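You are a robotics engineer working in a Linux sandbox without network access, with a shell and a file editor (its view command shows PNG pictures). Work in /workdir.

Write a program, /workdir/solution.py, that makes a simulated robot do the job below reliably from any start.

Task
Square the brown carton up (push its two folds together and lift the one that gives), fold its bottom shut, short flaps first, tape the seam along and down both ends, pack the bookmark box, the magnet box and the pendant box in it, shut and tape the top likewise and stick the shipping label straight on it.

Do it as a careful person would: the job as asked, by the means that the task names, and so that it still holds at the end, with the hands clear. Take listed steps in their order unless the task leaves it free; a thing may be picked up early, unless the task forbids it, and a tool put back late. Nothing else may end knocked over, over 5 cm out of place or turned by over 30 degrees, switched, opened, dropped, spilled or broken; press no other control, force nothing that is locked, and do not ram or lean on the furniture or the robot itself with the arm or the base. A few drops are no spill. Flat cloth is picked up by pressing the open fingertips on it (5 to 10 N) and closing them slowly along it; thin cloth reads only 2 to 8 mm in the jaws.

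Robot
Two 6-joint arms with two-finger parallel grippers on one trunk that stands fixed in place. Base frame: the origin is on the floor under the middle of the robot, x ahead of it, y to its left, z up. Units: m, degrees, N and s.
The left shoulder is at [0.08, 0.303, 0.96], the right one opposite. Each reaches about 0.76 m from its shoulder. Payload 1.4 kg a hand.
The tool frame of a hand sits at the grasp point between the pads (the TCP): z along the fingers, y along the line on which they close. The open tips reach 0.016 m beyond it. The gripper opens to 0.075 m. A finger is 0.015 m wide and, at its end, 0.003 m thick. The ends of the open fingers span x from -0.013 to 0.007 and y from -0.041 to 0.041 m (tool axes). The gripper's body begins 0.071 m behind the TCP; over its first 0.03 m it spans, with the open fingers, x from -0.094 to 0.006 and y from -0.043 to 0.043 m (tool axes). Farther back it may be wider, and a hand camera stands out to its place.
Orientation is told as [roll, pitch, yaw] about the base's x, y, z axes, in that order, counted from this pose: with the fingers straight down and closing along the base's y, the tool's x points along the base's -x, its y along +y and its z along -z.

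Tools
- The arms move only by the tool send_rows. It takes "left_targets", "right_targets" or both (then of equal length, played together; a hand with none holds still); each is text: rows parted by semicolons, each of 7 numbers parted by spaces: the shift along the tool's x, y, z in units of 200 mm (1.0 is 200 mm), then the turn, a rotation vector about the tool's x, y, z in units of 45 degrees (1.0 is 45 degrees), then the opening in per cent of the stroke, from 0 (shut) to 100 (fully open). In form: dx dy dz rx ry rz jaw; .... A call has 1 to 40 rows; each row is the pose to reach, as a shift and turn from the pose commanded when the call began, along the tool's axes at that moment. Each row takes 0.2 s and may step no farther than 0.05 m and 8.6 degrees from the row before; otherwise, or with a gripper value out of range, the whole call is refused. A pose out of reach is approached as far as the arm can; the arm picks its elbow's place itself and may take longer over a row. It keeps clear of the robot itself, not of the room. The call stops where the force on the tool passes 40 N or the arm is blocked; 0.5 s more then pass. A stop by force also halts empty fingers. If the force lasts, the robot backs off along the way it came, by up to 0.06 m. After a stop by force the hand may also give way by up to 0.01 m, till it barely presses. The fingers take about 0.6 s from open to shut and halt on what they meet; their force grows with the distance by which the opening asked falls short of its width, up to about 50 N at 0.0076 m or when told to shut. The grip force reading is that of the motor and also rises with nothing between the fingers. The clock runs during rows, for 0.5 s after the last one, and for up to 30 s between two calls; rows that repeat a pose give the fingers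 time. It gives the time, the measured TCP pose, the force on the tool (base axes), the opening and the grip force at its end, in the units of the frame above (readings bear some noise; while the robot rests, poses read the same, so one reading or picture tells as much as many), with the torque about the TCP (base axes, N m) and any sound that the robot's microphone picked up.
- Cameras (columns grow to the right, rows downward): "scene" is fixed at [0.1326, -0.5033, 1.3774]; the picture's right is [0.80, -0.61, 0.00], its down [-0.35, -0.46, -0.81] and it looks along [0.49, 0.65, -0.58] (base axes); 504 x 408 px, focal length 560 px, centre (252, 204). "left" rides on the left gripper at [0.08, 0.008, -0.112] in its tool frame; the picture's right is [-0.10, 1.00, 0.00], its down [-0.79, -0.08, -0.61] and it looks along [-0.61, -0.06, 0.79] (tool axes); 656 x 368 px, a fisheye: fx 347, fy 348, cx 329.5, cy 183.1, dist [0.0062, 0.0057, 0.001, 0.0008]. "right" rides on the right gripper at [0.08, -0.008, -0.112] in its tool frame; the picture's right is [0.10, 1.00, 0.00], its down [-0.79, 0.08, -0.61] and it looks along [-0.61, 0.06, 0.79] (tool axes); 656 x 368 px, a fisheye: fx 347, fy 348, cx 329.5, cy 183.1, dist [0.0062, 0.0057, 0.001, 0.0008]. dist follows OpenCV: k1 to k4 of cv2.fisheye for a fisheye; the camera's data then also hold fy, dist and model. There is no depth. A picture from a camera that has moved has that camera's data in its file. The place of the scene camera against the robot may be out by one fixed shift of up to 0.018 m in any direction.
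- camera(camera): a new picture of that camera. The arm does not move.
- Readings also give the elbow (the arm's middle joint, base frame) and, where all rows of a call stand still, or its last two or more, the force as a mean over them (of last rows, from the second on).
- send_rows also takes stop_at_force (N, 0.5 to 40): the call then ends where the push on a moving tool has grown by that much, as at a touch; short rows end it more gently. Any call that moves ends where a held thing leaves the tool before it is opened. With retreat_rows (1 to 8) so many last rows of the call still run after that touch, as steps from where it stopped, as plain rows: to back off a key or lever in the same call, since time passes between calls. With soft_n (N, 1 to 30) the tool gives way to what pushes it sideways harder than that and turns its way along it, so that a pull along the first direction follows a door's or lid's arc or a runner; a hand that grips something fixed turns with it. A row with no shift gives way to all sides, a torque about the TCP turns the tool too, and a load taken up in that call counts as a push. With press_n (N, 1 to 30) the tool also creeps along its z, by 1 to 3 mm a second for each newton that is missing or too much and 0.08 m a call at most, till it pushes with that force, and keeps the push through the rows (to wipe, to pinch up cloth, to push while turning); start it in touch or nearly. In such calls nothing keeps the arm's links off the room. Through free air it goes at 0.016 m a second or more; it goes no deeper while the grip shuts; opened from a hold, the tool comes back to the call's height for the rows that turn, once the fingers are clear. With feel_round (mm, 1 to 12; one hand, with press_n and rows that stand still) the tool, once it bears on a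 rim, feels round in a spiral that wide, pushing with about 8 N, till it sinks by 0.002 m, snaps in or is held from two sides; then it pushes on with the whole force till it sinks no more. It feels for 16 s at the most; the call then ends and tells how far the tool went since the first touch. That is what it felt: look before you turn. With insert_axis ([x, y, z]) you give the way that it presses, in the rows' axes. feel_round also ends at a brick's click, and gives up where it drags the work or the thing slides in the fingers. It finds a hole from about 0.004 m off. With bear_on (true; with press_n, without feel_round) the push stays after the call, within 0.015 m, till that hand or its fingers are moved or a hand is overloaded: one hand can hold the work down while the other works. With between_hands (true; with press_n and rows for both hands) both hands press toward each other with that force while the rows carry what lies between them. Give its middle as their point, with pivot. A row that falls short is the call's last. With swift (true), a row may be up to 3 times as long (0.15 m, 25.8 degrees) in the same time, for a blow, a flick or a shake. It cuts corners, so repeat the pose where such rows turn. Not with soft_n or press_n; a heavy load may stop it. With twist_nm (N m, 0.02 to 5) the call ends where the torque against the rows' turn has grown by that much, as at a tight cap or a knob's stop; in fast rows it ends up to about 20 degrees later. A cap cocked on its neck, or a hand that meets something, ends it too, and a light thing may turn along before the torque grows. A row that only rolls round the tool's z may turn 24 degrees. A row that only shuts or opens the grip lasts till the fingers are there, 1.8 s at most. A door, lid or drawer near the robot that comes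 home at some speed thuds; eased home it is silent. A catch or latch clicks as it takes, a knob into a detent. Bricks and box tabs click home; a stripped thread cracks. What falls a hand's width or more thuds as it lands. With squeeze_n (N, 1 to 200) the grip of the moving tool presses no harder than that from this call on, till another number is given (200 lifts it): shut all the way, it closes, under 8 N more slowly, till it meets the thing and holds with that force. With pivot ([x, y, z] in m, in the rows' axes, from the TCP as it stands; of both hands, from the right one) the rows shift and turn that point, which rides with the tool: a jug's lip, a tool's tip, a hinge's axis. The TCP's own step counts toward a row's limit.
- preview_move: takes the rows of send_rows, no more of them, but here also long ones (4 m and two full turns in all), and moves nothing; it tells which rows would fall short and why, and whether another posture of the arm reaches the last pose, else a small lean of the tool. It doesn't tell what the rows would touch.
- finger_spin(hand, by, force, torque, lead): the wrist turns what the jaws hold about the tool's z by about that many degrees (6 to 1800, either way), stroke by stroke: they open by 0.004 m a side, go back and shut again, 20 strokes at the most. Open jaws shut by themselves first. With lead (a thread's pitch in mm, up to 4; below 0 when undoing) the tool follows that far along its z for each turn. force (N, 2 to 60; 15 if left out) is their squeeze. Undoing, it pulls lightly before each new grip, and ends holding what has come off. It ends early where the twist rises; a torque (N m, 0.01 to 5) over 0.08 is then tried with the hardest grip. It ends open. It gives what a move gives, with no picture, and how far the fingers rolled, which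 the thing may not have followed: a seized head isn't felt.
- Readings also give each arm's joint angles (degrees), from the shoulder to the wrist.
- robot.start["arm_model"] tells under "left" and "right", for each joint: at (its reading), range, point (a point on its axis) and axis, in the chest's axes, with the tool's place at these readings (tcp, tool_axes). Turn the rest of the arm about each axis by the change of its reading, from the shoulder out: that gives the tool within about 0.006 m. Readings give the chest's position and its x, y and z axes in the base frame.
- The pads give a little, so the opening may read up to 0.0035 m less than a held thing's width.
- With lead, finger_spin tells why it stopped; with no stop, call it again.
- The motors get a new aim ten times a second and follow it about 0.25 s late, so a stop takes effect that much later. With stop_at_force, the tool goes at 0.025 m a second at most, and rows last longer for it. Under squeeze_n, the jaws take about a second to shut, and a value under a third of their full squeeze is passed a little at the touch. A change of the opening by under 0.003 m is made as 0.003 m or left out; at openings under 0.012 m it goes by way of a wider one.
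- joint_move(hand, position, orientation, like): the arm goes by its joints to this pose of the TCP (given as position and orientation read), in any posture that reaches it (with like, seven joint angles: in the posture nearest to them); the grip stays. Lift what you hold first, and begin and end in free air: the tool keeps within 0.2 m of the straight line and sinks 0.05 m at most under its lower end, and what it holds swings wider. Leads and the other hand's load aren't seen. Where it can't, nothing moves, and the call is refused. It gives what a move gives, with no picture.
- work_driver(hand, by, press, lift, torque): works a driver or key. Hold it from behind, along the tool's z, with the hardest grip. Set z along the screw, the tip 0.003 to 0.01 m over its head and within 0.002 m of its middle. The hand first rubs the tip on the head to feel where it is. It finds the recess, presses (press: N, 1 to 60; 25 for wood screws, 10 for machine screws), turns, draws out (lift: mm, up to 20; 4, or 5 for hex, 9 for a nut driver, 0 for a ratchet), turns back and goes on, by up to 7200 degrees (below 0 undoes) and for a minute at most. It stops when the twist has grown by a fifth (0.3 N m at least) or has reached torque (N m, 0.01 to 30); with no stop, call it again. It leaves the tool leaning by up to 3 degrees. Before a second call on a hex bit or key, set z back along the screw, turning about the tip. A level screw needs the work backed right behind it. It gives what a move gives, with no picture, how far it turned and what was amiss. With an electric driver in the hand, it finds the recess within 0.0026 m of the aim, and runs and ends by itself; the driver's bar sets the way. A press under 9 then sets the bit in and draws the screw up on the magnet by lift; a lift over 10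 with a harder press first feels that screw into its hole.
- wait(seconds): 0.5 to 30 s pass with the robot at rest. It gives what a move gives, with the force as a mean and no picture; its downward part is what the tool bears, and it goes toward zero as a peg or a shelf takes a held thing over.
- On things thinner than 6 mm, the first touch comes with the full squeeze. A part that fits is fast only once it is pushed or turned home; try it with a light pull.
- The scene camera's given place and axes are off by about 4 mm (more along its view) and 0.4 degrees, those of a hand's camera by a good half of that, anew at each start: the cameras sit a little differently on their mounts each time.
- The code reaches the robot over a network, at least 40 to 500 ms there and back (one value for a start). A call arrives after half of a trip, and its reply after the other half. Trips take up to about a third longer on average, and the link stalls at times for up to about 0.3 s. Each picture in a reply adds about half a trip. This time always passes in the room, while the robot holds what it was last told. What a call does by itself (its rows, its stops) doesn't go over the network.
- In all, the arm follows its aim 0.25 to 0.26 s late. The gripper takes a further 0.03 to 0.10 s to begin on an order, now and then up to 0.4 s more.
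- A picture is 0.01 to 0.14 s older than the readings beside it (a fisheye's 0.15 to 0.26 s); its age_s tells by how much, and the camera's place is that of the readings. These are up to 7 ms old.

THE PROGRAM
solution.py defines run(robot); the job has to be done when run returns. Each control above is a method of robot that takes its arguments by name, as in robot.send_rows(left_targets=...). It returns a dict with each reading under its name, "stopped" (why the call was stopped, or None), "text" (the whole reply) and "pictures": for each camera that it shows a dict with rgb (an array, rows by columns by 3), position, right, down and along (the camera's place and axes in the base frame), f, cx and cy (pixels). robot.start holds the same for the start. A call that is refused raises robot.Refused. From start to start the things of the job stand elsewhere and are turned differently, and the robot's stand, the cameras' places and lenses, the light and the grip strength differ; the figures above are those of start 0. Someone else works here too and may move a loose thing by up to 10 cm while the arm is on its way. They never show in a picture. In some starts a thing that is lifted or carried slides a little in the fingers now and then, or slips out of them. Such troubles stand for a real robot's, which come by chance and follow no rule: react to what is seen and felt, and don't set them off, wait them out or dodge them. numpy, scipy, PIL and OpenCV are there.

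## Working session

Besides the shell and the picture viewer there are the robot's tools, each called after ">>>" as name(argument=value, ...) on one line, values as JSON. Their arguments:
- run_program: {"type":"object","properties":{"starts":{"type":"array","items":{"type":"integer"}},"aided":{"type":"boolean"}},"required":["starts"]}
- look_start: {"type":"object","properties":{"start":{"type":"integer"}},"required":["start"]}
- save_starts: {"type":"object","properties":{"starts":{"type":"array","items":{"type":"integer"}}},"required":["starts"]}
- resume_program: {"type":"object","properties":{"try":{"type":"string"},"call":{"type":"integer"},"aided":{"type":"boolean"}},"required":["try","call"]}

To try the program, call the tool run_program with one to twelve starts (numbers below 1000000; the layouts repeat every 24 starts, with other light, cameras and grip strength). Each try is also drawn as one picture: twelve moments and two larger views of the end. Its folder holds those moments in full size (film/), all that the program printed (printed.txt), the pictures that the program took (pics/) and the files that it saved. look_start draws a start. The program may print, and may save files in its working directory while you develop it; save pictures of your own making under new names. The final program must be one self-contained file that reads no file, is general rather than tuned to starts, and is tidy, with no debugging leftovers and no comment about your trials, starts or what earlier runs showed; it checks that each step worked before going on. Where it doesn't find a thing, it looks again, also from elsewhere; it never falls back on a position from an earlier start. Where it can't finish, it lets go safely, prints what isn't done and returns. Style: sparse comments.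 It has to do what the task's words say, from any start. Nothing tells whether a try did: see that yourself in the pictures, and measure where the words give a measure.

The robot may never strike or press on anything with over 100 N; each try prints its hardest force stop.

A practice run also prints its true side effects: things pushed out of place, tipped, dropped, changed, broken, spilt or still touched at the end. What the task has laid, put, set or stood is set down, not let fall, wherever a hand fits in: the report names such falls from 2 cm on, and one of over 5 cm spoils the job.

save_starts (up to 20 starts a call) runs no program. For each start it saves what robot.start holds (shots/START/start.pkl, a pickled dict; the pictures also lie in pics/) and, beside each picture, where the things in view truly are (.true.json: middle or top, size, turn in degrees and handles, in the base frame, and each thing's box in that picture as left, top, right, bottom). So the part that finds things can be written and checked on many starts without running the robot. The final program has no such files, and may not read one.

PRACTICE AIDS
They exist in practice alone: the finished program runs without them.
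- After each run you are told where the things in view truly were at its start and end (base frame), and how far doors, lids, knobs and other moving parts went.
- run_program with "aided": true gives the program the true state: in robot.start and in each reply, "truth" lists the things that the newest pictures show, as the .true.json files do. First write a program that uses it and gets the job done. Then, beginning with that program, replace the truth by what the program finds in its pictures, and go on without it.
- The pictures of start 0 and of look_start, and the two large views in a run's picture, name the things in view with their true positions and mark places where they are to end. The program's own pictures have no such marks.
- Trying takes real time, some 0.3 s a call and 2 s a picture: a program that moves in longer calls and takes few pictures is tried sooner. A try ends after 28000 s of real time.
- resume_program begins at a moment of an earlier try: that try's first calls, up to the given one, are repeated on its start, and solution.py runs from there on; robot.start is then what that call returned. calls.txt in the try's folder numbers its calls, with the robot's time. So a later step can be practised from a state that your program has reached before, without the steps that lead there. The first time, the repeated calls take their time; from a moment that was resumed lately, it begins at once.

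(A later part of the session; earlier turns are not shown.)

```bash
cd /workdir && cat src/m_job.py
```

```text
# ---------------------------------------------------------------- the carton

def both(function):
    return {h: function(h) for h in HANDS}


class Job(Gun):
    def far_room(self, C, deck):
        """The room in the right arm's joints at the far flap."""
        poses = over_long_flap(C, "right", deck), on_long_flap(C, "right", deck, 0, off=0.015)
        return room("right", *[self.rig.corrected("right", T, -1) for T in poses])

    def choose_station(self):
        """The carton's place for folding, taping and packing."""
        fixed = self.blocks("carton", "gun", *BOXES)
        body = np.array([(x, y, 0.02, 0.001) for x in np.linspace(-HALF_L, HALF_L, 7) for y in np.linspace(-HALF_W, HALF_W, 5)])
        boxes = [lying(T, BOXES[name][1]) for name, T in self.boxes.items()]

        def score(C):
            deck, there = UPTURNED.height, placed(C, body)
            rooms = [room(h, on_short_flap(C, h, deck, 160, 4), on_long_flap(C, h, deck, 0, off=0.015)) for h in HANDS]
            rooms += [room("left", astride(C, deck + 0.08)), room("right", *packing_way(C, "bookmark", -7)), self.far_room(C, deck) / 2]
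            gun = placed(rolling(C, -0.126, 0.05, 80), GUN_BALLS)
            need = min(min(rooms) * 0.002, self.on_table(there), beside(there, fixed) - 0.02, beside(gun, fixed), 0.02)
            return need + 0.3 * min(beside(there, boxes) - 0.03, 0) - 0.02 * norm(C[:2, 3] - (0.43, -0.13))

        spots = [flat_pose(x, y, yaw) for x in np.arange(0.42, 0.5, 0.01) for y in np.arange(-0.16, -0.065, 0.01) for yaw in (-89, -85)]
        self.station, value = first_good(spots, score, 1)
        if value < -0.03:
            raise Failed("there is no place to work on the carton")

    def plan_sliding(self):
        """A pose of the flat carton in which both hands get at its folds, and their poses for sliding it there."""
        C, fixed = self.carton, self.blocks("carton", "gun", *BOXES)

        def score(F):
            return min(self.slack(h, [before_fold(F, h, z) for z in (0.008, 0.05)], fixed) for h in HANDS)

        def press_for(hand, places):
            options = [on_flat(hand, along, across, pitch) for pitch in (8, 16) for across in (-0.03, -0.07) for along in places]
            return first_good(options, lambda press: self.slack(hand, [blend(C, F, s) @ press for s in (0, 0.5, 1)], fixed), 0.015)[0]

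        if score(C) > 0.008:
            return C, {}
        F = first_good([blend(C, self.station @ pose((-0.03, 0.02, 0)), s) for s in (0.25, 0.4, 0.55, 0.7, 0.85, 1)], score, 0.02)[0]
        return F, {"left": press_for("left", (-0.04, 0.0)), "right": press_for("right", (0.19, 0.15))}

    def plan_squaring(self, C):
        """Choose where the raised carton is bent over; returns the room that the squaring takes."""
        fixed, ahead = self.blocks("carton", "gun", *BOXES), self.station @ pose((0, 0.036, 0))
        leaning = np.array([(x, y, z, 0.005) for x, z in ((-0.2, 0.09), (-0.11, 0.01), (0, 0.01)) for y in (-0.12, 0, 0.12)])

        def score(D):
            right = [at_fold(D, "right", *fold_at(86))] + [on_ridge(D, a, 6) for a in (88, 134)]
            return min(self.slack("right", right, fixed), self.slack("left", leaving_fold(D), fixed), beside(placed(D, leaning), fixed),
                       *[self.slack(h, [on_end(D, h, -0.034, HALF_W, 25, off=0.025)], BODY) for h in HANDS])

        within = sorted((C @ pose((s, 0, 0)) for s in np.arange(0.05, 0.111, 0.02)), key=lambda D: gap(D, ahead)[0])
        D = self.bending = first_good([blend(D, ahead, s) for s in (0, 0.25, 0.5, 0.75, 1) for D in within], score, 0.012)[0]
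        tube = D @ pose((0, -0.036, 0))
        return ([Block(blend(C, D, s), (HALF_L, FLAP_END - 0.005, 0.1)) for s in (0.5, 1)] + [Block(D, (0.13, 0.11, 0.1))]
                + [footprint(C, h, before_fold(C, h, 0.008)) for h in HANDS]
                + [Block(blend(tube, self.station, s), (HALF_L + 0.012, HALF_W + 0.015, 0.1)) for s in (0, 0.25, 0.5, 0.75)])

    def make_room(self):
        for _ in range(4):
            self.choose_station()
            C, (F, presses) = self.carton, self.plan_sliding()
            keep_out = self.plan_squaring(F) + [Block(self.station, (HALF_L + 0.02, HALF_W + 0.025, 0.1))]
            for way in [blend(C, F, s) for s in (0.5, 1) if presses]:
                keep_out += [Block(way @ pose(FLAT_BULK[0]), FLAT_BULK[1])] + [footprint(way, h, way @ presses[h]) for h in HANDS]
            self.rest("left")
            if self.gun_home is None:
                self.locate_gun(self.gun @ TURNING)
                self.gun_home = self.gun
            self.gun_turned = self.gun_spot(keep_out)
            self.turn_gun(self.gun_turned)
            self.clear_table(keep_out)
            if self.find_flat_again() < 0.02:
                if not presses:
                    return
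                self.drag(self.carton, F, presses, 6)
                self.carton = F
                self.find_flat_again()
                print("   slid", gap(C, F), gap(self.carton, F))  # DEBUG
        raise Failed("the flat carton does not come to lie within reach")

    def find_flat_again(self):
        before, found = self.carton, []
        self.bulk, self.form, self.shear = FLAT_BULK, None, 88.0
        for h in HANDS:
            if apart(self.partner(h), arm_balls(h, at_fold(before, h, 0.075, 0.2), 0)) < 0.05:
                self.rest(other(h))
            near = at_fold(self.carton, h, 0.075 + 0.15 * MIRROR[h], 0.12)
            found.append(self.seek(lambda views: find_flat(views[-1:]), "flat carton", h, apply(self.carton, FLAT_BULK[0]),
                                   distances=(0.28, 0.36), near=near))
        self.carton = blend(*found, 0.5)
        return gap(before, self.carton)[0]

    def feel_table(self, poses):
        """How far above or below these poses each hand meets the table: as measured, and as commanded."""
        rig, found = self.rig, {}
        rig.move(speed=0.06, **{h: up(T, 0.012) for h, T in poses.items()})
        rig.move(speed=0.02, hold=1, **{h: up(T, 0.008) for h, T in poses.items()})
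        first = both(lambda h: (rig.at[h][2, 3] - rig.cmd[h][2, 3], rig.force(h)[2]))
        for height in np.arange(0.007, -0.018, -0.0012):
            todo = [h for h in poses if h not in found]
            if not todo:
                return found
            rig.move(hold=1, **{h: up(poses[h], height) for h in todo})
            for h in todo:
                lag, force = np.subtract((rig.at[h][2, 3] - rig.cmd[h][2, 3], rig.force(h)[2]), first[h])
                if lag > 0.0012 and force > 2 or force > 7:
                    found[h] = (rig.at[h][2, 3] - poses[h][2, 3], height)
        raise Failed("the table is not felt")

    def reach_folds(self, angle):
        """Bring the hands over the folds, and once more if the flat carton seems to have moved meanwhile."""
        for check in (self.form is None, False):
            for h in HANDS:
                self.travel(h, before_fold(self.carton, h, 0.05, angle), jaw=0.0)
            seen = find_flat([self.rig.look("scene")]) if check else None
            if seen is None or gap(seen, self.carton)[0] < 0.025:
                return
            print("   seems moved", gap(seen, self.carton))  # DEBUG
            if self.find_flat_again() > 0.02:
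                self.make_room()

    def raise_fold(self, hardest, rise):
        """Push the folds together and lift the right one till the end walls stand; tells whether it gave."""
        flat = self.form is None
        first = 2 if flat else 90 - self.shear
        self.reach_folds(first)
        rig, C, D = self.rig, self.carton, self.bending
        felt = self.feel_table({h: before_fold(C, h, 0, first) for h in HANDS[:1 + flat]})
        print("   felt", felt)  # DEBUG
        C = C @ pose((-0.011, 0, 0))
        level = {"left": felt["left"][1] + 0.001, "right": felt["right"][0] + 0.0063 + rise if flat else 0.0}
        crease = level["right"]

        def at_folds(F, angle, lifted=0.0, slack=0.0):
            along, height = fold_at(angle)
            return {"left": at_fold(F, "left", FOLD_A, level["left"] + lifted, lifted * 400),
                    "right": at_fold(F, "right", along + slack, level["right"] + height)}

        def clamp(*stages, speed=0.03):
            paths = both(lambda h: [])
            for angle, force, *rest in stages:
                F, lifted = rest or (C, 0)
                along, height = fold_at(angle)
                push, poses = unit(F[:3, 0] * (along + 0.11) + EZ * height) * force, at_folds(F, angle, lifted)
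                for h, load in (("left", push * (1, 1, 0)), ("right", -push)):
                    paths[h].append(pushing(h, poses[h], (load, apply(poses[h], (0.007, 0, 0.016)))))
            stop = rig.move(speed=speed, hold=2, **paths)
            st(rig, str(stages[-1][:2])); rig.look("scene"); print("      ", angles())  # DEBUG
            return stop, norm(apply(rig.at["left"], TIP) - apply(rig.at["right"], TIP))

        for slack in (0.025, 0.023):
            rig.move(speed=0.03, hold=1, **at_folds(C, first, slack=slack))
            level["right"] = crease - (rig.at["right"][2, 3] - rig.cmd["right"][2, 3])
        clamp((first, 0))
        if flat:
            stop, span = clamp((2, 7))
            for force in np.linspace(8, hardest, 5):
                stop = stop or clamp((8, force))[0]
            if not stop:
                stop, shorter = clamp((14, 17), (20, 12), (30, 9), (35, 7), speed=0.05)
            if stop or shorter > span - 0.008:
                clamp((8, 6), (2, 3), speed=0.05)
                rig.move(**both(lambda h: [before_fold(self.carton, h, z) for z in (0.01, 0.05)]))
                self.set_carton(self.carton, TUBE)
                return False
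        clamp(*[stage for stage in ((40, 6), (50, 5), (60, 4), (70, 3), (80, 3), (86, 3)) if stage[0] > first], speed=0.06)
        clamp((86, 1.5, C, 0.012))
        clamp(*[(86, 2.5, blend(C, D, s), 0.012) for s in (0.25, 0.5, 0.75, 1)], speed=0.05)
        rig.move(right=[on_ridge(D, 88, 4), on_ridge(D, 97, 6)], speed=0.04, hold=2)
        rig.move(left=leaving_fold(D))
        self.set_carton(D, TUBE)
        return True

    def bend_over(self, seconds):
        """Bend the walls' creases well past square, so that they spring back to it."""
        rig, C = self.rig, self.carton
        rig.move(right=[on_ridge(C, a, 6) for a in (105, 115, 125, 134)], speed=0.05)
        rig.wait(seconds)
        rig.move(right=[on_ridge(C, a, 3) for a in (125, 115, 105)] + [on_ridge(C, 95, 0), up(on_ridge(C, 92, 0), 0.04)], speed=0.05)

    def square(self):
        for hardest, rise in ((26, 0), (26, 0.0015), (22, -0.001), (26, 0.0025), (28, 0), (26, 0.001)):
            if self.raise_fold(hardest, rise):
                self.bend_over(20)
            if self.form is TUBE:
                self.measure("right", "left")
                if self.shear < 12:
                    return
            if self.shear > 78 and self.find_flat_again() > 0.02:
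                self.make_room()
        raise Failed("the carton does not square up")

    def hinge(self, keys, force, weight):
        """Take the carton between two fingertips and lead them through keys of (frame, across, height, pitch)."""
        def eased(hand, frame, across, height, pitch):
            options = [pitch + more for more in sorted(range(-40, 33, 4), key=abs)]
            pitch, value = first_good(options, lambda p: self.slack(hand, [on_end(frame, hand, across, height, p, off=0.025)], BODY), 0.008)
            if value < 0:
                raise Failed("the carton stands out of reach")
            return frame, hand, across, height, pitch

        rig, ways = self.rig, both(lambda h: [eased(h, *key) for key in keys])
        print("   pitches", [[k[4] for k in way] for way in ways.values()])  # DEBUG
        for h in HANDS:
            self.travel(h, on_end(*ways[h][0], off=0.025), jaw=0.0)
        rig.move(speed=0.04, hold=2, **both(lambda h: [on_end(*ways[h][0], off=0.002), on_end(*ways[h][0], force)]))
        st(rig, "squeezed")  # DEBUG
        for part in (slice(1, -3), slice(-3, -1)):
            rig.move(speed=0.06, hold=2, **both(lambda h: [on_end(*key, force, 0, weight) for key in ways[h][part]]))
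            if len(keys) > 6 and part.start == 1: rig.look("scene"); report(self); st(rig, "top")  # DEBUG
        rig.move(speed=0.03, hold=1, **both(lambda h: on_end(*ways[h][-1], force / 3)))
        rig.move(speed=0.05, **both(lambda h: [on_end(*ways[h][-1], off=off) for off in (0.003, 0.03)]))

    def stand_up(self):
        """Lift the tube off-centre, so that it swings bottom up, and set it on its top flaps."""
        keys = ((0, HALF_W, 30), (0, 0.125, 30), (0.15, 0.16, 30), (0.4, 0.175, 28), (0.8, 0.19, 25), (1, 0.18, 20), (1, 0.161, 20), (1, 0.153, 20))
        for force, across in ((6, -0.032), (8, -0.026), (7, -0.03), (10, -0.026), (6, -0.03)):
            if self.form is TALL:
                return self.settle()
            # The right fingertip grips a little higher, so that the squeeze works against the creases' spring.
            start, end = self.carton @ pose((0.0014, across, 0), rot(EY, -1)), self.station @ flat_pose(0, 0, 1, 0)
            self.hinge([(blend(start, end, s), 0, height, pitch) for s, height, pitch in keys], force, 1.2)
            self.recognise(TALL, TUBE)
            if self.form is TUBE:
                self.measure(*HANDS)
        raise Failed("the carton does not stand up")

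    def rack(self):
        """Squeeze the standing tube back into square."""
        shear = self.shear
        E = self.carton @ flat_pose(0, 0, -shear / 2, 0)
        for h in HANDS:
            self.travel(h, racking(E, h, shear, off=0.025), jaw=0.0)
        for keys in (((shear, 0), (shear, 2), (0, 4)), ((0, 0), (0, 0, 0.03))):
            self.rig.move(speed=0.03, hold=4, **both(lambda h: [racking(E, h, *key) for key in keys]))
            st(self.rig, "racked"); self.rig.look("scene"); report(self)  # DEBUG
        self.carton = E

    def astray(self):
        off = gap(self.carton, self.station)
        return off[0] > 0.02 or off[1] > 6

    def settle(self):
        """Measure the carton, and bring it back into square and to its station if need be."""
        for _ in range(6):
            found = self.measure(*HANDS)
            if self.form is TALL and self.shear > 11:
                self.rack()
                continue
            if not self.astray():
                return found
            height, lift = (0.085, 0.0) if self.form in (OPEN, SHUT, AJAR[SHUT], GAPING[SHUT]) else (0.16, 0.01)
            keys = ((self.carton, 0), (self.carton, lift), (self.station, lift), (self.station, 0), (self.station, 0))
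            self.hinge([(C, 0, height + z, 20) for C, z in keys], 7, 1.2 if lift else 0)
            self.carton = self.station
        raise Failed("the carton does not stay in its place")

    def fold_short_flaps(self, deck, seconds):
< truncated lines 266-299 >
...th(lambda h: at(h, 25)))
            rig.move(speed=0.04, hold=2, **{holder: [at(holder, a, 2) for a in (40, 55, 70, 85)] + [at(holder, 90, 12)]})
            st(rig, "held"); rig.look("scene"); report(self)  # DEBUG
        for _ in range(48):
            goal = min(angle + (9 if 20 < angle < 50 else 12), 93)
            if rig.move(speed=0.05, hold=1, **{h: at(h, goal, force) for h, force in zip(hands, forces)}):
                break
            each = marks[[np.linalg.norm(way - apply(rig.at[h], TIP), axis=1).argmin() for h, way in zip(hands, tips)]]
            rig.look("scene"); print(f"     goal {goal:.0f} F {forces.round(1)}", each, angles())  # DEBUG
            leapt = angle > 25 and lags.max() > -1 and each.min() > goal + 4
            lags = goal - each - 3
            # Up to about 30 degrees the flaps may wedge on the short ones, and then give way at once.
            forces = np.clip(forces + 0.2 * lags + 0.12 * lags.mean(), 2, np.interp(each.mean(), (20, 29, 36, 48), (11, 7, 7, 11)))
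            if not holder and (leapt or angle > 55 and forces[1] > forces[0] + 2):
                angle = min(angle, 70)
                break
            angle = each.min()
            if angle > 84:
                break
        if angle > 78:
            rig.wait(8)
        back = [a for a in (75, 60, 45) if a < angle or holder] + [min(angle, 35)]
        rig.move(speed=0.06, **both(lambda h: [at(h, a if h == holder else min(a, angle)) for a in back]
                                    + [up(on_long_flap(C, h, deck, back[-1], off=0.015), 0.04)]))
        return angle

    def shut(self, form):
        """Fold the flaps of one face; the short ones are passed over once the long ones stand at an angle."""
        holder = None
        for seconds in [20] + [30] * 8:
            if self.folded < 20:
                self.fold_short_flaps(form.height, seconds)
            C, last = self.carton, self.fold_long_flaps(form.height, holder)
            self.folded = max(self.folded, last)
            self.set_carton(C, (AJAR if self.folded > 78 else GAPING)[form])
            self.measure(*HANDS)
            if last > 78 and not self.astray():
                return
            # The carton slides toward the hand whose flap gives first.
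            holder = HANDS[int((inv(C) @ self.carton)[1, 3] > 0)] if self.folded > 45 else None
            print("   holder", holder, (inv(C) @ self.carton)[:2, 3])  # DEBUG
            self.settle()
        raise Failed("the flaps do not fold down")

    def tape_lies(self, found, hand, line, side, need):
        """Whether tape covers a line on the carton; looks more closely if the pictures at hand don't show it."""
        if any(tape_share(view, C, *line) > need for view, C in found):
            return True
        points, views = apply(self.carton, chain(*line[:2], 6)), []
        for _ in range(2):
            views += self.view_from(hand, points.mean(0), (0.24, 0.32), (55, 90) if side[2] else (25, 50),
                                    avoid=views, show=points, side=side)
            if views and tape_share(views[-1], self.carton, *line) > need:
                return True
        return False

    def tails_lie(self, found):
        return all(self.tape_lies([(view, C)], view.name, tail_line(self.form, view.name), -inward(C, view.name), 0.6)
                   for view, C in found)

    def seam_lies(self, found, deck):
        return self.tape_lies(found, "right", seam_line(deck), EZ, 0.85)

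    def seal(self, form):
        for attempt in range(6):
            if attempt or self.form is not form:
                self.tape(form)
            if self.form is form or self.seam_lies(self.settle(), form.height):
                self.set_carton(self.carton, form)
                found = self.settle()
                if self.seam_lies(found, form.height) and self.tails_lie(found):
                    return
            elif attempt % 2:
                self.shut(form)
        raise Failed("the tape does not stay on the seam")

    def turn_over(self):
        """Lift the carton off-centre twice: it swings onto its far side, and from there onto its bottom."""
        S, self.folded = self.station, 0.0
        for _ in range(6):
            if self.form is OPEN and self.feels_open():
                return self.settle()
            if self.form is OPEN:
                self.recognise(UPTURNED, LYING)
                self.measure(*HANDS)
            C = self.carton
            if self.form is UPTURNED:
                self.hinge([(C, -0.052, 0.115, 25), (C, -0.047, 0.145, 25), (C, -0.037, 0.17, 25), (C, -0.027, 0.186, 25),
                            (S, 0.022, 0.186, 25), (S, 0.0255, 0.165, 25), (S, 0.0255, 0.134, 25), (S, 0.0255, 0.124, 25)], 6, 1.2)
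            else:
                self.hinge([(C, 0.004, 0.076, 32), (C, 0.004, 0.1, 32), (C, 0.008, 0.115, 32), (C, 0.012, 0.132, 30),
                            (S, 0, 0.132, 18), (S, 0, 0.092, 18), (S, 0, 0.08, 18)], 6, 1.2)
            self.recognise(UPTURNED, LYING, OPEN)
            if self.form is not OPEN:
                self.measure(*HANDS)
        raise Failed("the carton does not turn over")

    def feels_open(self):
        """Whether the fingertips go in at the carton's top."""
        above, _, inside = [up(T, 0.02) for T in packing_way(self.carton, "bookmark", -7)[:3]]
        self.rest("left")
        self.travel("right", above, jaw=0.0)
        stop = self.rig.move(right=inside, speed=0.05, options={"stop_at_force": 9})
        st(self.rig, "feel", ["right"])  # DEBUG
        went_in = not stop and self.rig.at["right"][2, 3] < inside[2, 3] + 0.015
        self.rig.move(right=above)
        return went_in

    def recognise(self, *forms):
        """Tell from its outline and its tape which way up the carton stands near its station."""
        half = np.max([form.half for form in forms], 0) + (0.012, 0.03, 0.005)

        def guess(form):
            fits = [find_carton(view, form, near) for view in views]
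            # Bottom up and upright have one outline; bottom up has to show its tape.
            merit = 10 * math.log(outline_cover(views, form, near)) - 0.25 * (form is UPTURNED)
            for view, (C, _, share) in zip(views, fits):
                merit += share + (0.5 * tape_share(view, C, *tail_line(form, view.name), 1.14) if form in TAILS else 0)
            print("   merit", round(merit, 2))  # DEBUG
            return merit, blend(fits[0][0], fits[1][0], 0.5), form

        found = self.station
        for _ in range(2):
            self.carton = near = found
            self.form, self.bulk = forms[0], ((0, 0, half[2]), half)
            views = [self.view_carton(h, lambda views: views[-1]) for h in ("right", "left")]
            _, found, form = highest(map(guess, forms))
            if gap(near, found)[0] < 0.04:
                break
        self.set_carton(found, form)
        report(self)  # DEBUG

    def label_grasp(self, C):
        """How the left hand can peel the label off and lay it on a carton at C, and with how much room."""
        blocks = self.blocks("label", "carton") + [Block(up(C, SHUT.half[2]), SHUT.half + 0.003)]

        def score(grasp):
            return min(self.slack("left", peeling(self.label, *grasp), blocks, LABEL_JAW),
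                       self.slack("left", laying(C, *grasp[:2]), self.blocks("carton")))

        return first_good([(side, twist, pitch, roll) for twist in (0, -12, 12, -24, 24) for side in (-1, 1)
                           for pitch, roll in ((30, 0), (30, 8), (30, -8), (24, 0))], score, 0.01)

    def take_label(self):
        """Peel the label off its feeder; returns the poses for laying it."""
        rig, first = self.rig, None
        for _ in range(5):
            old = self.label
            self.label = self.seek(lambda views: find_label(views, old[:3, 3]), "label", "left", apply(old, (0, 0, FEEDER_TOP)),
                                   distances=(0.2, 0.26), near=up(peeling(old, *self.label_grasp(self.carton)[0])[2], 0.06))
            grasp, value = self.label_grasp(self.carton)
            if gap(old, self.label)[0] > 0.025 or value < -0.004:
                continue
            self.travel("left", peeling(self.label, *grasp)[0], jaw=LABEL_JAW)
            close = fit_label([self.snapshot("left")], self.label)
            print("   label", grasp, value, None if close is None else (inv(self.label) @ close)[:3, 3])  # DEBUG
            if close is None or gap(close, self.label)[0] > 0.02:
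                continue
            # A label that is part way out droops, and is gripped deeper.
            first = close if first is None else first
            way = peeling(close @ pose(EX * np.clip((inv(close) @ first)[0, 3] / 2, 0, 0.02)), *grasp)
            rig.move(left=way[1:3], speed=0.04, hold=2)
            rig.play({"left": [(way[2], max(0.0, LABEL_JAW - 0.004 * k)) for k in range(1, 14)]}, squeeze_n=200)
            st(rig, "shut", ["left"]); self.snapshot("left")  # DEBUG
            rig.move(left=way[3:], speed=0.04)
            if fit_label([self.snapshot("left")], close, (12, 8, 5, 3)) is None:
                return laying(self.carton, *grasp[:2])
        raise Failed("the label cannot be taken")

    def lay_label(self):
        rig, C, way = self.rig, self.carton, self.take_label()
        R = first_good([end_axes(C, "right", 25, pitch) for pitch in (8, 16, 24)],
                       lambda R: room("right", *[tip_at(apply(C, LABEL_PLACE + (x, -0.02, 0.07)), R) for x in (-0.04, 0.14)]), 4)[0]

        def dab(along, across, height, force=0.0):
            point = apply(C, LABEL_PLACE + (along, across, height))
            return pushing("right", tip_at(point, R), (-EZ * force, point))

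        self.travel("right", dab(0.14, 0, 0.07), jaw=0.0)
        self.load["left"] = np.array([(x, 0, z, 0.025) for x in (-0.02, 0.02) for z in (0.03, 0.07, 0.1)])
        self.travel("left", way[0])
        self.load["left"] = None
        rig.move(left=way[1:4], speed=0.03, hold=2)
        rig.move(right=[dab(0.03, 0, 0.025), dab(0.03, 0, 0.003), dab(0.03, 0, 0, 5)], speed=0.05, hold=2)
        rig.release("left", 0.008)
        rig.move(left=way[4:], speed=0.04)
        self.rest("left")
        dabs = [dab(0.03, 0, 0.01)]
        for along, across in ((0, 0), (-0.04, 0.02), (-0.04, -0.02), (0, -0.02), (0.042, -0.02), (0.042, 0.02), (0, 0.02)):
            dabs += [dab(along, across, 0.008), dab(along, across, 0, 6), dab(along, across, 0, 6), dab(along, across, 0.008)]
        rig.move(right=dabs + [dab(0.08, 0, 0.06)], speed=0.05)

    def label_place(self):
        """Where the carton leaves the left hand room for the label."""
        blocks = self.blocks("carton")
        rim = np.array([(x, y, 0.03, 0.001) for x in np.linspace(-HALF_L, HALF_L, 9) for y in np.linspace(-HALF_W, HALF_W, 7)])

        def score(C):
            hands = [self.slack(h, [on_end(C, h, 0, 0.085, 20, off=0.03)], blocks) for h in HANDS]
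            need = 1.0 if C is self.carton else min(beside(placed(C, rim), blocks), self.on_table(placed(C, rim)) + 0.025, *hands)
            return min(need, self.label_grasp(C)[1]) if need > 0 else -0.5

        moves = sorted(itertools.product((0, 0.04, 0.08, 0.11, 0.14), (0, 0.03, -0.03), (0, 10, -10, 20, -20)),
                       key=lambda m: math.hypot(m[0], m[1], m[2] * 0.003))
        return first_good([self.carton] + [self.station @ flat_pose(*m, 0) for m in moves], score, 0.012)[0]

    def stick_label(self):
        for _ in range(3):
            place = self.label_place()
            if place is not self.carton:
                self.station = place
                self.settle()
            self.rest("right")
            self.measure("left")
            self.lay_label()
            middle, views = apply(self.carton, LABEL_PLACE), []
            for _ in range(2):
                views += self.view_from("right", middle, elevations=(65, 90), avoid=views)
                if views and white_at(views[-1], middle):
                    return
        raise Failed("the label does not stay on the carton")

    def recover(self):
        """Find the thing that has slipped from the fingers."""
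        hand, name = self.carried[:2]
        below = self.rig.at[hand][:3, 3] * (1, 1, 0) + EZ * TABLE
        self.load[hand], self.carried = None, None
        self.back_off()
        self.rest(other(hand))
        if name == "gun":
            self.gun = self.hunt(find_gun, "tape gun", below)
        elif not (self.form is OPEN and self.lies_inside(name)):
            self.boxes[name] = self.hunt(lambda views: find_box(views, name), name + " box", below)

    def regroup(self):
        self.let_go()
        if self.form is not None:
            self.measure(*HANDS)

    def attempt(self, step):
        """Do a step; after a slip or a failure, sort things out and take it up again."""
        remedies = []
        while True:
            try:
                if remedies:
                    remedies[-1]()
                return step()
            except Failed as reason:
                print("  SLIPPED" if isinstance(reason, Slipped) else "  Failed", reason, self.carried and self.carried[1], self.rig.at["right"][:3, 3])  # DEBUG
                remedies.append(self.recover if isinstance(reason, Slipped) and self.carried else self.regroup)
                if len(remedies) > 6 or remedies.count(self.regroup) > 2 or self.station is None:
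                    raise

    def let_go(self):
        self.back_off()
        if self.carried and self.carried[1] == "gun":
            self.put_gun(self.carried[2])
        elif self.carried:
            self.set_down(*self.carried)
        self.rest("right", "left")

    def steps(self):
        yield "finding the things", self.survey
        yield "making room", self.make_room
        yield "squaring the carton up", self.square
        yield "standing it bottom up", self.stand_up
        yield "shutting its bottom", lambda: self.shut(UPTURNED)
        yield "taping its bottom", lambda: self.seal(UPTURNED)
        yield "turning it over", self.turn_over
        for name in BOXES:
            yield f"packing the {name} box", lambda name=name: self.pack(name)
        yield "shutting its top", lambda: (self.settle(), self.shut(SHUT))
        yield "taping its top", lambda: self.seal(SHUT)
        yield "putting the tape gun back", lambda: self.turn_gun(self.gun_home)
        yield "sticking the label on", self.stick_label
        yield "clearing the hands", lambda: self.rest("right", "left")


def run(robot):
    job = Job(robot)
    steps = list(job.steps())
    try:
        while steps:
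            job.attempt(steps[0][1])
            steps.pop(0)
    except Exception as reason:
        print(f"Stopped: {reason}. Not done: {', '.join(name for name, _ in steps)}.")
        try:
            job.let_go()
        except Exception as reason:
            print(f"The hands are not clear: {reason}.")
```

```bash
cd /workdir && cat src/d_rig.py; grep -n "def room" -A14 src/b_arm.py; grep -n "def solve_arm" -A40 src/b_arm.py
```

```text
# ---------------------------------------------------------------- motion

class Rig:
    """Both arms, moved by absolute poses."""

    def __init__(self, robot):
        self.robot = robot
        self.cmd, self.asked, self.at, self.read, self.cast = {}, {}, {}, {}, {}
        self.offset = {h: np.zeros((2, 6)) for h in HANDS}
        self.mount = {c: np.eye(4) for c in HANDS + ("scene",)}
        self.held, self.gentle, self.heard = dict.fromkeys(HANDS, 0.0), set(), ""
        self.take(robot.start)
        self.resync(*HANDS)
        self.jaw = {h: self.opening(h) for h in HANDS}

    def resync(self, *hands):
        for h in hands:
            self.cmd[h], self.asked[h] = self.at[h].copy(), self.read[h].copy()

    def corrected(self, hand, T, sign=1.0):
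        """The true pose for a read one, or (sign -1) the pose to ask for."""
        q = solve_arm(hand, T)[0]
        fixed, sag = self.offset[hand]
        return arm_frames(hand, q + sign * (fixed + sag * levers(hand, q)))[-1] @ inv(arm_frames(hand, q)[-1]) @ T

    def recount(self):
        self.cmd = {h: self.corrected(h, self.asked[h]) for h in HANDS}
        self.take(self.last)

    def take(self, reply):
        if "left_position" in reply:
            self.last = reply
            self.heard += str(reply.get("heard") or "")
            for h in HANDS:
                self.read[h] = pose(reply[h + "_position"], from_rpy(reply[h + "_orientation"]))
                self.at[h] = self.corrected(h, self.read[h])
        return reply

    def opening(self, hand):
        return float(self.last[hand + "_opening"])

    def check_grips(self):
        for h, width in self.held.items():
            if self.jaw[h] == 0 and self.opening(h) < max(width - 0.005, width / 3):
                self.held[h] = 0.0
                self.resync(*HANDS)
                raise Slipped(f"the {h} hand has lost its load")

    def force(self, hand):
        return np.array(self.last[hand + "_force"], float)

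    def look(self, camera, data=None):
        if data is None:
            data = self.robot.camera(camera=camera)["pictures"][camera]
        view = View(data, self.cast.get(camera))
        self.cast.setdefault(camera, view.cast)
        view.name, view.given, view.read = camera, view.T.copy(), self.read.get(camera)
        if camera in HANDS:
            for part in hand_hulls(self.opening(camera)):
                view.hide_hull(apply(view.read, part))
        self.repose(view)
        for h in HANDS:
            if h != camera:
                view.hide_balls(arm_balls(h, self.at[h], self.opening(h)))
                view.hide_hull(apply(self.at[h], np.vstack(hand_hulls(self.opening(h)))))
        return view

    def repose(self, view):
        view.T = view.given @ self.mount[view.name]
        if view.name in HANDS:
            view.T = self.corrected(view.name, view.read) @ inv(view.read) @ view.T

    def wait(self, seconds):
        self.take(self.robot.wait(seconds=seconds))

    def play(self, tracks, **options):
        """Send per-hand lists of (pose, opening), one entry a row."""
        emptied = {h for h in self.gentle & set(tracks) if not self.held[h]}
        if emptied:
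            options, self.gentle = {"squeeze_n": 200, **options}, self.gentle - emptied
        n = max(len(t) for t in tracks.values())
        tracks = {h: list(t) + [t[-1]] * (n - len(t)) for h, t in tracks.items()}
        size = math.ceil(n / math.ceil(n / 40))
        for first in range(0, n, size):
            args, ends = {}, {}
            for h, track in tracks.items():
                rows, ask, back = [], self.asked[h], inv(self.asked[h])
                for T, jaw in track[first:first + size]:
                    if room(h, self.corrected(h, T, -1)) < 0: print("OUT OF REACH", h, solve_arm(h, T)[0].round())  # DEBUG
                    goal = within_reach(h, self.corrected(h, T, -1))
                    ask = blend(ask, goal, 1 / max(1.0, *np.divide(gap(ask, goal), (0.049, 8.5))))
                    D = back @ ask
                    row = [*D[:3, 3] / 0.2, *np.degrees(logm(D[:3, :3])) / 45, np.clip(jaw / STROKE * 100, 0, 100)]
                    rows.append(" ".join(f"{v:.5f}" for v in row))
                args[h + "_targets"], ends[h] = "; ".join(rows), (T, ask, jaw)
            reply = self.take(self.robot.send_rows(**args, **options))
            for h, end in ends.items():
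                self.cmd[h], self.asked[h], self.jaw[h] = end
            self.check_grips()
            if reply["stopped"]:
                self.wait(0.5)
                self.resync(*HANDS)
                return reply["stopped"]
            short = [h for h in HANDS if f"{h} hand out of reach" in reply["text"]]
            if short:
                self.resync(*short)
                return "out of reach"
        return None

    def move(self, speed=0.12, turn=35.0, hold=0, jaw=None, options=None, **paths):
        """Lead hands through lists of poses; lists of equal length are kept in step."""
        paths = {h: [self.cmd[h]] + (p if isinstance(p, list) else [p]) for h, p in paths.items()}
        legs = max(len(p) for p in paths.values())
        paths = {h: p + [p[-1]] * (legs - len(p)) for h, p in paths.items()}
        cost = [0.0]
        for i in range(1, legs):
            gaps = np.array([gap(p[i - 1], p[i]) for p in paths.values()])
            cost.append(cost[-1] + max(1e-6, (gaps / (min(speed * 0.2, 0.045), min(turn * 0.2, 8.0))).max()))
        n = max(1, math.ceil(cost[-1]))
        marks = np.interp(np.arange(1, n + 1) * cost[-1] / n, cost, np.arange(legs))
        tracks = {}
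        for h, p in paths.items():
            want = jaw.get(h, self.jaw[h]) if isinstance(jaw, dict) else self.jaw[h] if jaw is None else jaw
            tracks[h] = []
            for m in marks:
                i = min(int(m), legs - 2)
                tracks[h].append((blend(p[i], p[i + 1], m - i), want))
            tracks[h] += [tracks[h][-1]] * hold
        return self.play(tracks, **(options or {}))

    def grip(self, hand, squeeze):
        """Shut the jaws with this force; returns their opening."""
        self.play({hand: [(self.cmd[hand], 0.0)] * 7}, squeeze_n=squeeze)
        self.held[hand] = self.opening(hand)
        self.gentle.add(hand)
        return self.held[hand]

    def release(self, hand, width):
        self.play({hand: [(self.cmd[hand], width)] * 3})
        self.held[hand] = 0.0
50:def room(hand, *poses):
51-    return min(solve_arm(hand, T)[1] for T in poses)
52-
53-
54-def within_reach(hand, T):
55-    q, spare = solve_arm(hand, T)
56-    if spare >= 1:
57-        return T
58-    q = q + max(0.0, 105 - math.degrees(FORE_BEND) - q[2]) * vec(0, -0.49, 1, -0.51, 0, 0)
59-    return arm_frames(hand, np.clip(q, LOW + 1, HIGH - 1))[-1]
60-
61-
62-def jacobian(hand, q):
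63-    """Columns: TCP shift (m) and turn (rad) for one radian of each joint."""
64-    T = arm_frames(hand, q)[-1]
13:def solve_arm(hand, T):
14-    """Joint angles for a tool pose and how far (degrees) they stay from the nearest limit."""
15-    s = MIRROR[hand]
16-    R = T[:3, :3]
17-    w = T[:3, 3] - R @ WRIST_TO_TCP - (0.06, -0.3 * s, SHOULDER_Z)
18-    a1 = math.atan2(w[1], w[0])
19-    c, n = math.cos(a1), math.sin(a1)
20-    M = np.array([[c, n, 0], [-n, c, 0], [0, 0, 1]]) @ R @ DOWN
21-    pitch = math.atan2(M[0, 2], M[2, 2])
22-    a5 = math.asin(max(-1.0, min(1.0, M[1, 2])))
23-    a6 = -math.atan2(M[1, 0], M[1, 1])
24-    r = math.hypot(w[0], w[1]) - 0.02 + WRIST * math.sin(pitch)
25-    z = w[2] + WRIST * math.cos(pitch)
26-    d = math.hypot(r, z)
27-    over = max(0.0, d - (UPPER + FORE - 1e-4))
28-    d = max(d - over, 0.03)
29-    inner = math.acos((UPPER ** 2 + d * d - FORE ** 2) / (2 * UPPER * d))
30-    bend = math.acos((d * d - UPPER ** 2 - FORE ** 2) / (2 * UPPER * FORE))
31-    a2 = math.atan2(r, z) - inner
32-    a3 = bend - FORE_BEND
33-    q = np.degrees([s * a1, a2, a3, pitch - a2 - a3, s * a5, s * a6]) + (0, 0, 90, 90, 90, 0)
34-    q[3] = wrap(q[3])
35-    room = min((q - LOW).min(), (HIGH - q).min(), math.degrees(bend) - 15 - over * 500, (norm(w) - 0.16) * 500)
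36-    return q, float(room)
37-
38-
39-def arm_frames(hand, q):
40-    """Poses of the upper arm, the forearm, the wrist's first link and the tool."""
41-    s = MIRROR[hand]
42-    R = rot(EZ, s * q[0])
43-    upper = pose(vec(0.06, -0.3 * s, SHOULDER_Z) + R @ (0.02, 0, 0), R @ rot(EY, q[1]))
44-    fore = upper @ pose((0, 0, UPPER), rot(EY, q[2] - 90))
45-    wrist = fore @ pose((0.245, 0, 0.06), rot(EY, q[3] - 90))
46-    R = rot(EX, -s * (q[4] - 90)) @ rot(EZ, -s * q[5]) @ DOWN
47-    return upper, fore, wrist, wrist @ pose(R @ WRIST_TO_TCP - (0, 0, WRIST), R)
48-
49-
50-def room(hand, *poses):
51-    return min(solve_arm(hand, T)[1] for T in poses)
52-
53-
```

```bash
cd /workdir && cp -r src src_ctx20 && grep -n "def coverage" -A22 src/f_fit.py; grep -n "def tip_at" -A4 src/i_poses.py; grep -n "def slid" -A5 src/f_fit.py; cat ed.py; sed -n 1,60p dry.py
```

```text
45:def coverage(view, field, shrink):
46-    """A function that tells how well the hull of some points covers the field and nothing else."""
47-    weight = cv2.resize((field - 0.45) * (1 - view.hidden), None, fx=1 / shrink, fy=1 / shrink, interpolation=cv2.INTER_AREA)
48-
49-    def score(points):
50-        mask, uv = np.zeros(weight.shape, np.uint8), np.clip(view.project(points), -500, 1200)
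51-        cv2.fillConvexPoly(mask, cv2.convexHull((((uv + 0.5) / shrink - 0.5) * 16).astype(np.int32)), 1, shift=4)
52-        return float(weight[mask > 0].sum())
53-
54-    return score
55-
56-
57-def climb(score, x, moves):
58-    """The best score near x and where it is, by ever smaller moves."""
59-    best = score(x)
60-    for size in (4, 2, 1, 0.5):
61-        for _ in range(30):
62-            value, trial = highest((score(x + s * d), x + s * d) for s in (-size, size) for d in moves)
63-            if value <= best:
64-                break
65-            best, x = value, trial
66-    return best, x
67-
14:def tip_at(point, R, spot=TIP):
15-    return pose(point - R @ spot, R)
16-
17-
18-def inward(C, hand):
125:def slid(T, x):
126-    """A pose on the table after a shift (mm), a turn (degrees) and perhaps a rise (mm)."""
127-    return T @ flat_pose(x[0] * 0.001, x[1] * 0.001, x[2], sum(x[3:4]) * 0.001)
128-
129-
130-def refine(views, fields, edges, T, reaches=(14, 8, 4, 3), rise=False):
def sub(f,a,b):
    s=open('/workdir/src/'+f).read(); assert s.count(a)==1,(f,a,s.count(a)); open('/workdir/src/'+f,'w').write(s.replace(a,b))
def cut(f,a,b,new):
    s=open('/workdir/src/'+f).read(); i=s.index(a); j=s.index(b,i) if b else len(s); open('/workdir/src/'+f,'w').write(s[:i]+new+s[j:])
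# kinematic dry run of the whole job without vision: finds Python errors and planning failures
from dev import *
import dev, io, contextlib
from multiprocessing import Pool
L=pickle.load(open('layouts.pkl','rb'))
class Bot:
    def __init__(s,n):
        s.start=pickle.load(open(f'shots/{n}/start.pkl','rb')); s.n=0; s.t=0; s.width=0; s.hold=set()
        s.T={h:rest_pose(h) for h in HANDS}; s.o=dict.fromkeys(HANDS,0.0); s.start=dict(s.start,**s.reply())
    def reply(s):
        r={'stopped':None,'text':'','t':s.t,'heard':'rip'}
        for h in HANDS: r.update({h+'_position':s.T[h][:3,3],h+'_orientation':to_rpy(s.T[h][:3,:3]),h+'_opening':s.o[h],h+'_force':[0,0,0]})
        return r
    def wait(s,seconds): s.t+=seconds; s.n+=1; return s.reply()
    def send_rows(s,**k):
        s.n+=1; rows=0
        for h in HANDS:
            if h+'_targets' in k:
                R=k[h+'_targets'].split(';'); rows=len(R); x=np.array(R[-1].split(),float); assert rows<=40
                s.T[h]=s.T[h]@pose(x[:3]*0.2,expm(np.radians(x[3:6]*45))); want=x[6]*0.00075
                if want>0: s.o[h]=want; s.hold.discard(h)
                elif rows==7 and len(set(r.strip() for r in R))==1 and 'squeeze_n' in k: s.o[h]=s.width; s.hold.add(h)
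                elif h not in s.hold: s.o[h]=0
        s.t+=rows*0.2+0.9; return s.reply()
class V:
    def __init__(s,T,name): s.T=T; s.name=name
class Dry(Job):
    def __init__(s,n):
        Job.__init__(s,Bot(n)); l=L[n]; s.rig.look=lambda c,d=None:V(s.rig.at.get(c,np.eye(4))@pose(CAMERA),c)
        s.boxes=dict(l['boxes']); s.label=l['label']; s.carton=l['carton']; s.edge=l['edge']
        s.gun=l['gun'] if l['gun'] is not None else flat_pose(s.edge[0,3]+0.24,min(-0.4,apply(s.carton,(0.26,0,0))[1]-0.12),0); s.widen()
    def survey(s): pass
    def seek(s,finder,name,hand,target,views=(),**w):
        if not views and not s.view_from(hand,target,**w): print('NOVIEW',name,hand)
        if name=='carton': return (V(None,hand),s.carton,0.0)
        if name.endswith(' box'): s.rig.robot.width=BOXES[name[:-4]][1][1]; return s.boxes[name[:-4]]
        s.rig.robot.width={'tape gun':0.0218,'label':0.0003}.get(name,0)
        return {'tape gun':s.gun,'label':s.label,'flat carton':s.carton}.get(name,True)
    def feel_table(s,poses): return both(lambda h:(0,0))
    def recognise(s,*f):
        s.carton=s.station; s.view_carton('right',None); s.view_carton('left',None); s.set_carton(s.station,TALL if TALL in f else LYING if s.form is UPTURNED else OPEN)
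    def tape_lies(s,*a): return True
    def lies_inside(s,name): s.view_from("right", apply(s.carton,(0,0,0.05)), (0.3, 0.36), (72, 90), show=apply(s.carton, INSIDE)); return True
    def meet_wall(s,a,h,l,f): s.roll((a,h,l,f,0 if a>0 else 180)); return a
    def roll(s,*k): Job.roll(s,*k); s.k=k[-1]; return True
    def roller(s): return vec(s.k[0],0,s.k[1]) if hasattr(s,'k') else np.zeros(3)
dev.white_at=lambda *a:True; dev.report=lambda j:None; dev.find_flat=lambda v:None
_k=[0]
def _fl(v,T,*r): return None if r else T
dev.fit_label=_fl
def one(n):
    buf=io.StringIO(); t=time.time(); res='ok'
    with contextlib.redirect_stdout(buf):
        j=Dry(n)
        try:
            for name,step in j.steps(): print('STEP',name); j.attempt(step)
            res+=' D %s'%err(j.bending,None)
        except Failed as e: res=f'FAILED in {name}: {e} '+' '.join(f.name for f in traceback.extract_tb(e.__traceback__)[2:])
        except Exception: res=' '.join(f'{f.name}:{f.lineno}' for f in traceback.extract_tb(sys.exc_info()[2])[2:])+' '+repr(sys.exc_info()[1])
    odd=[];step=''
```

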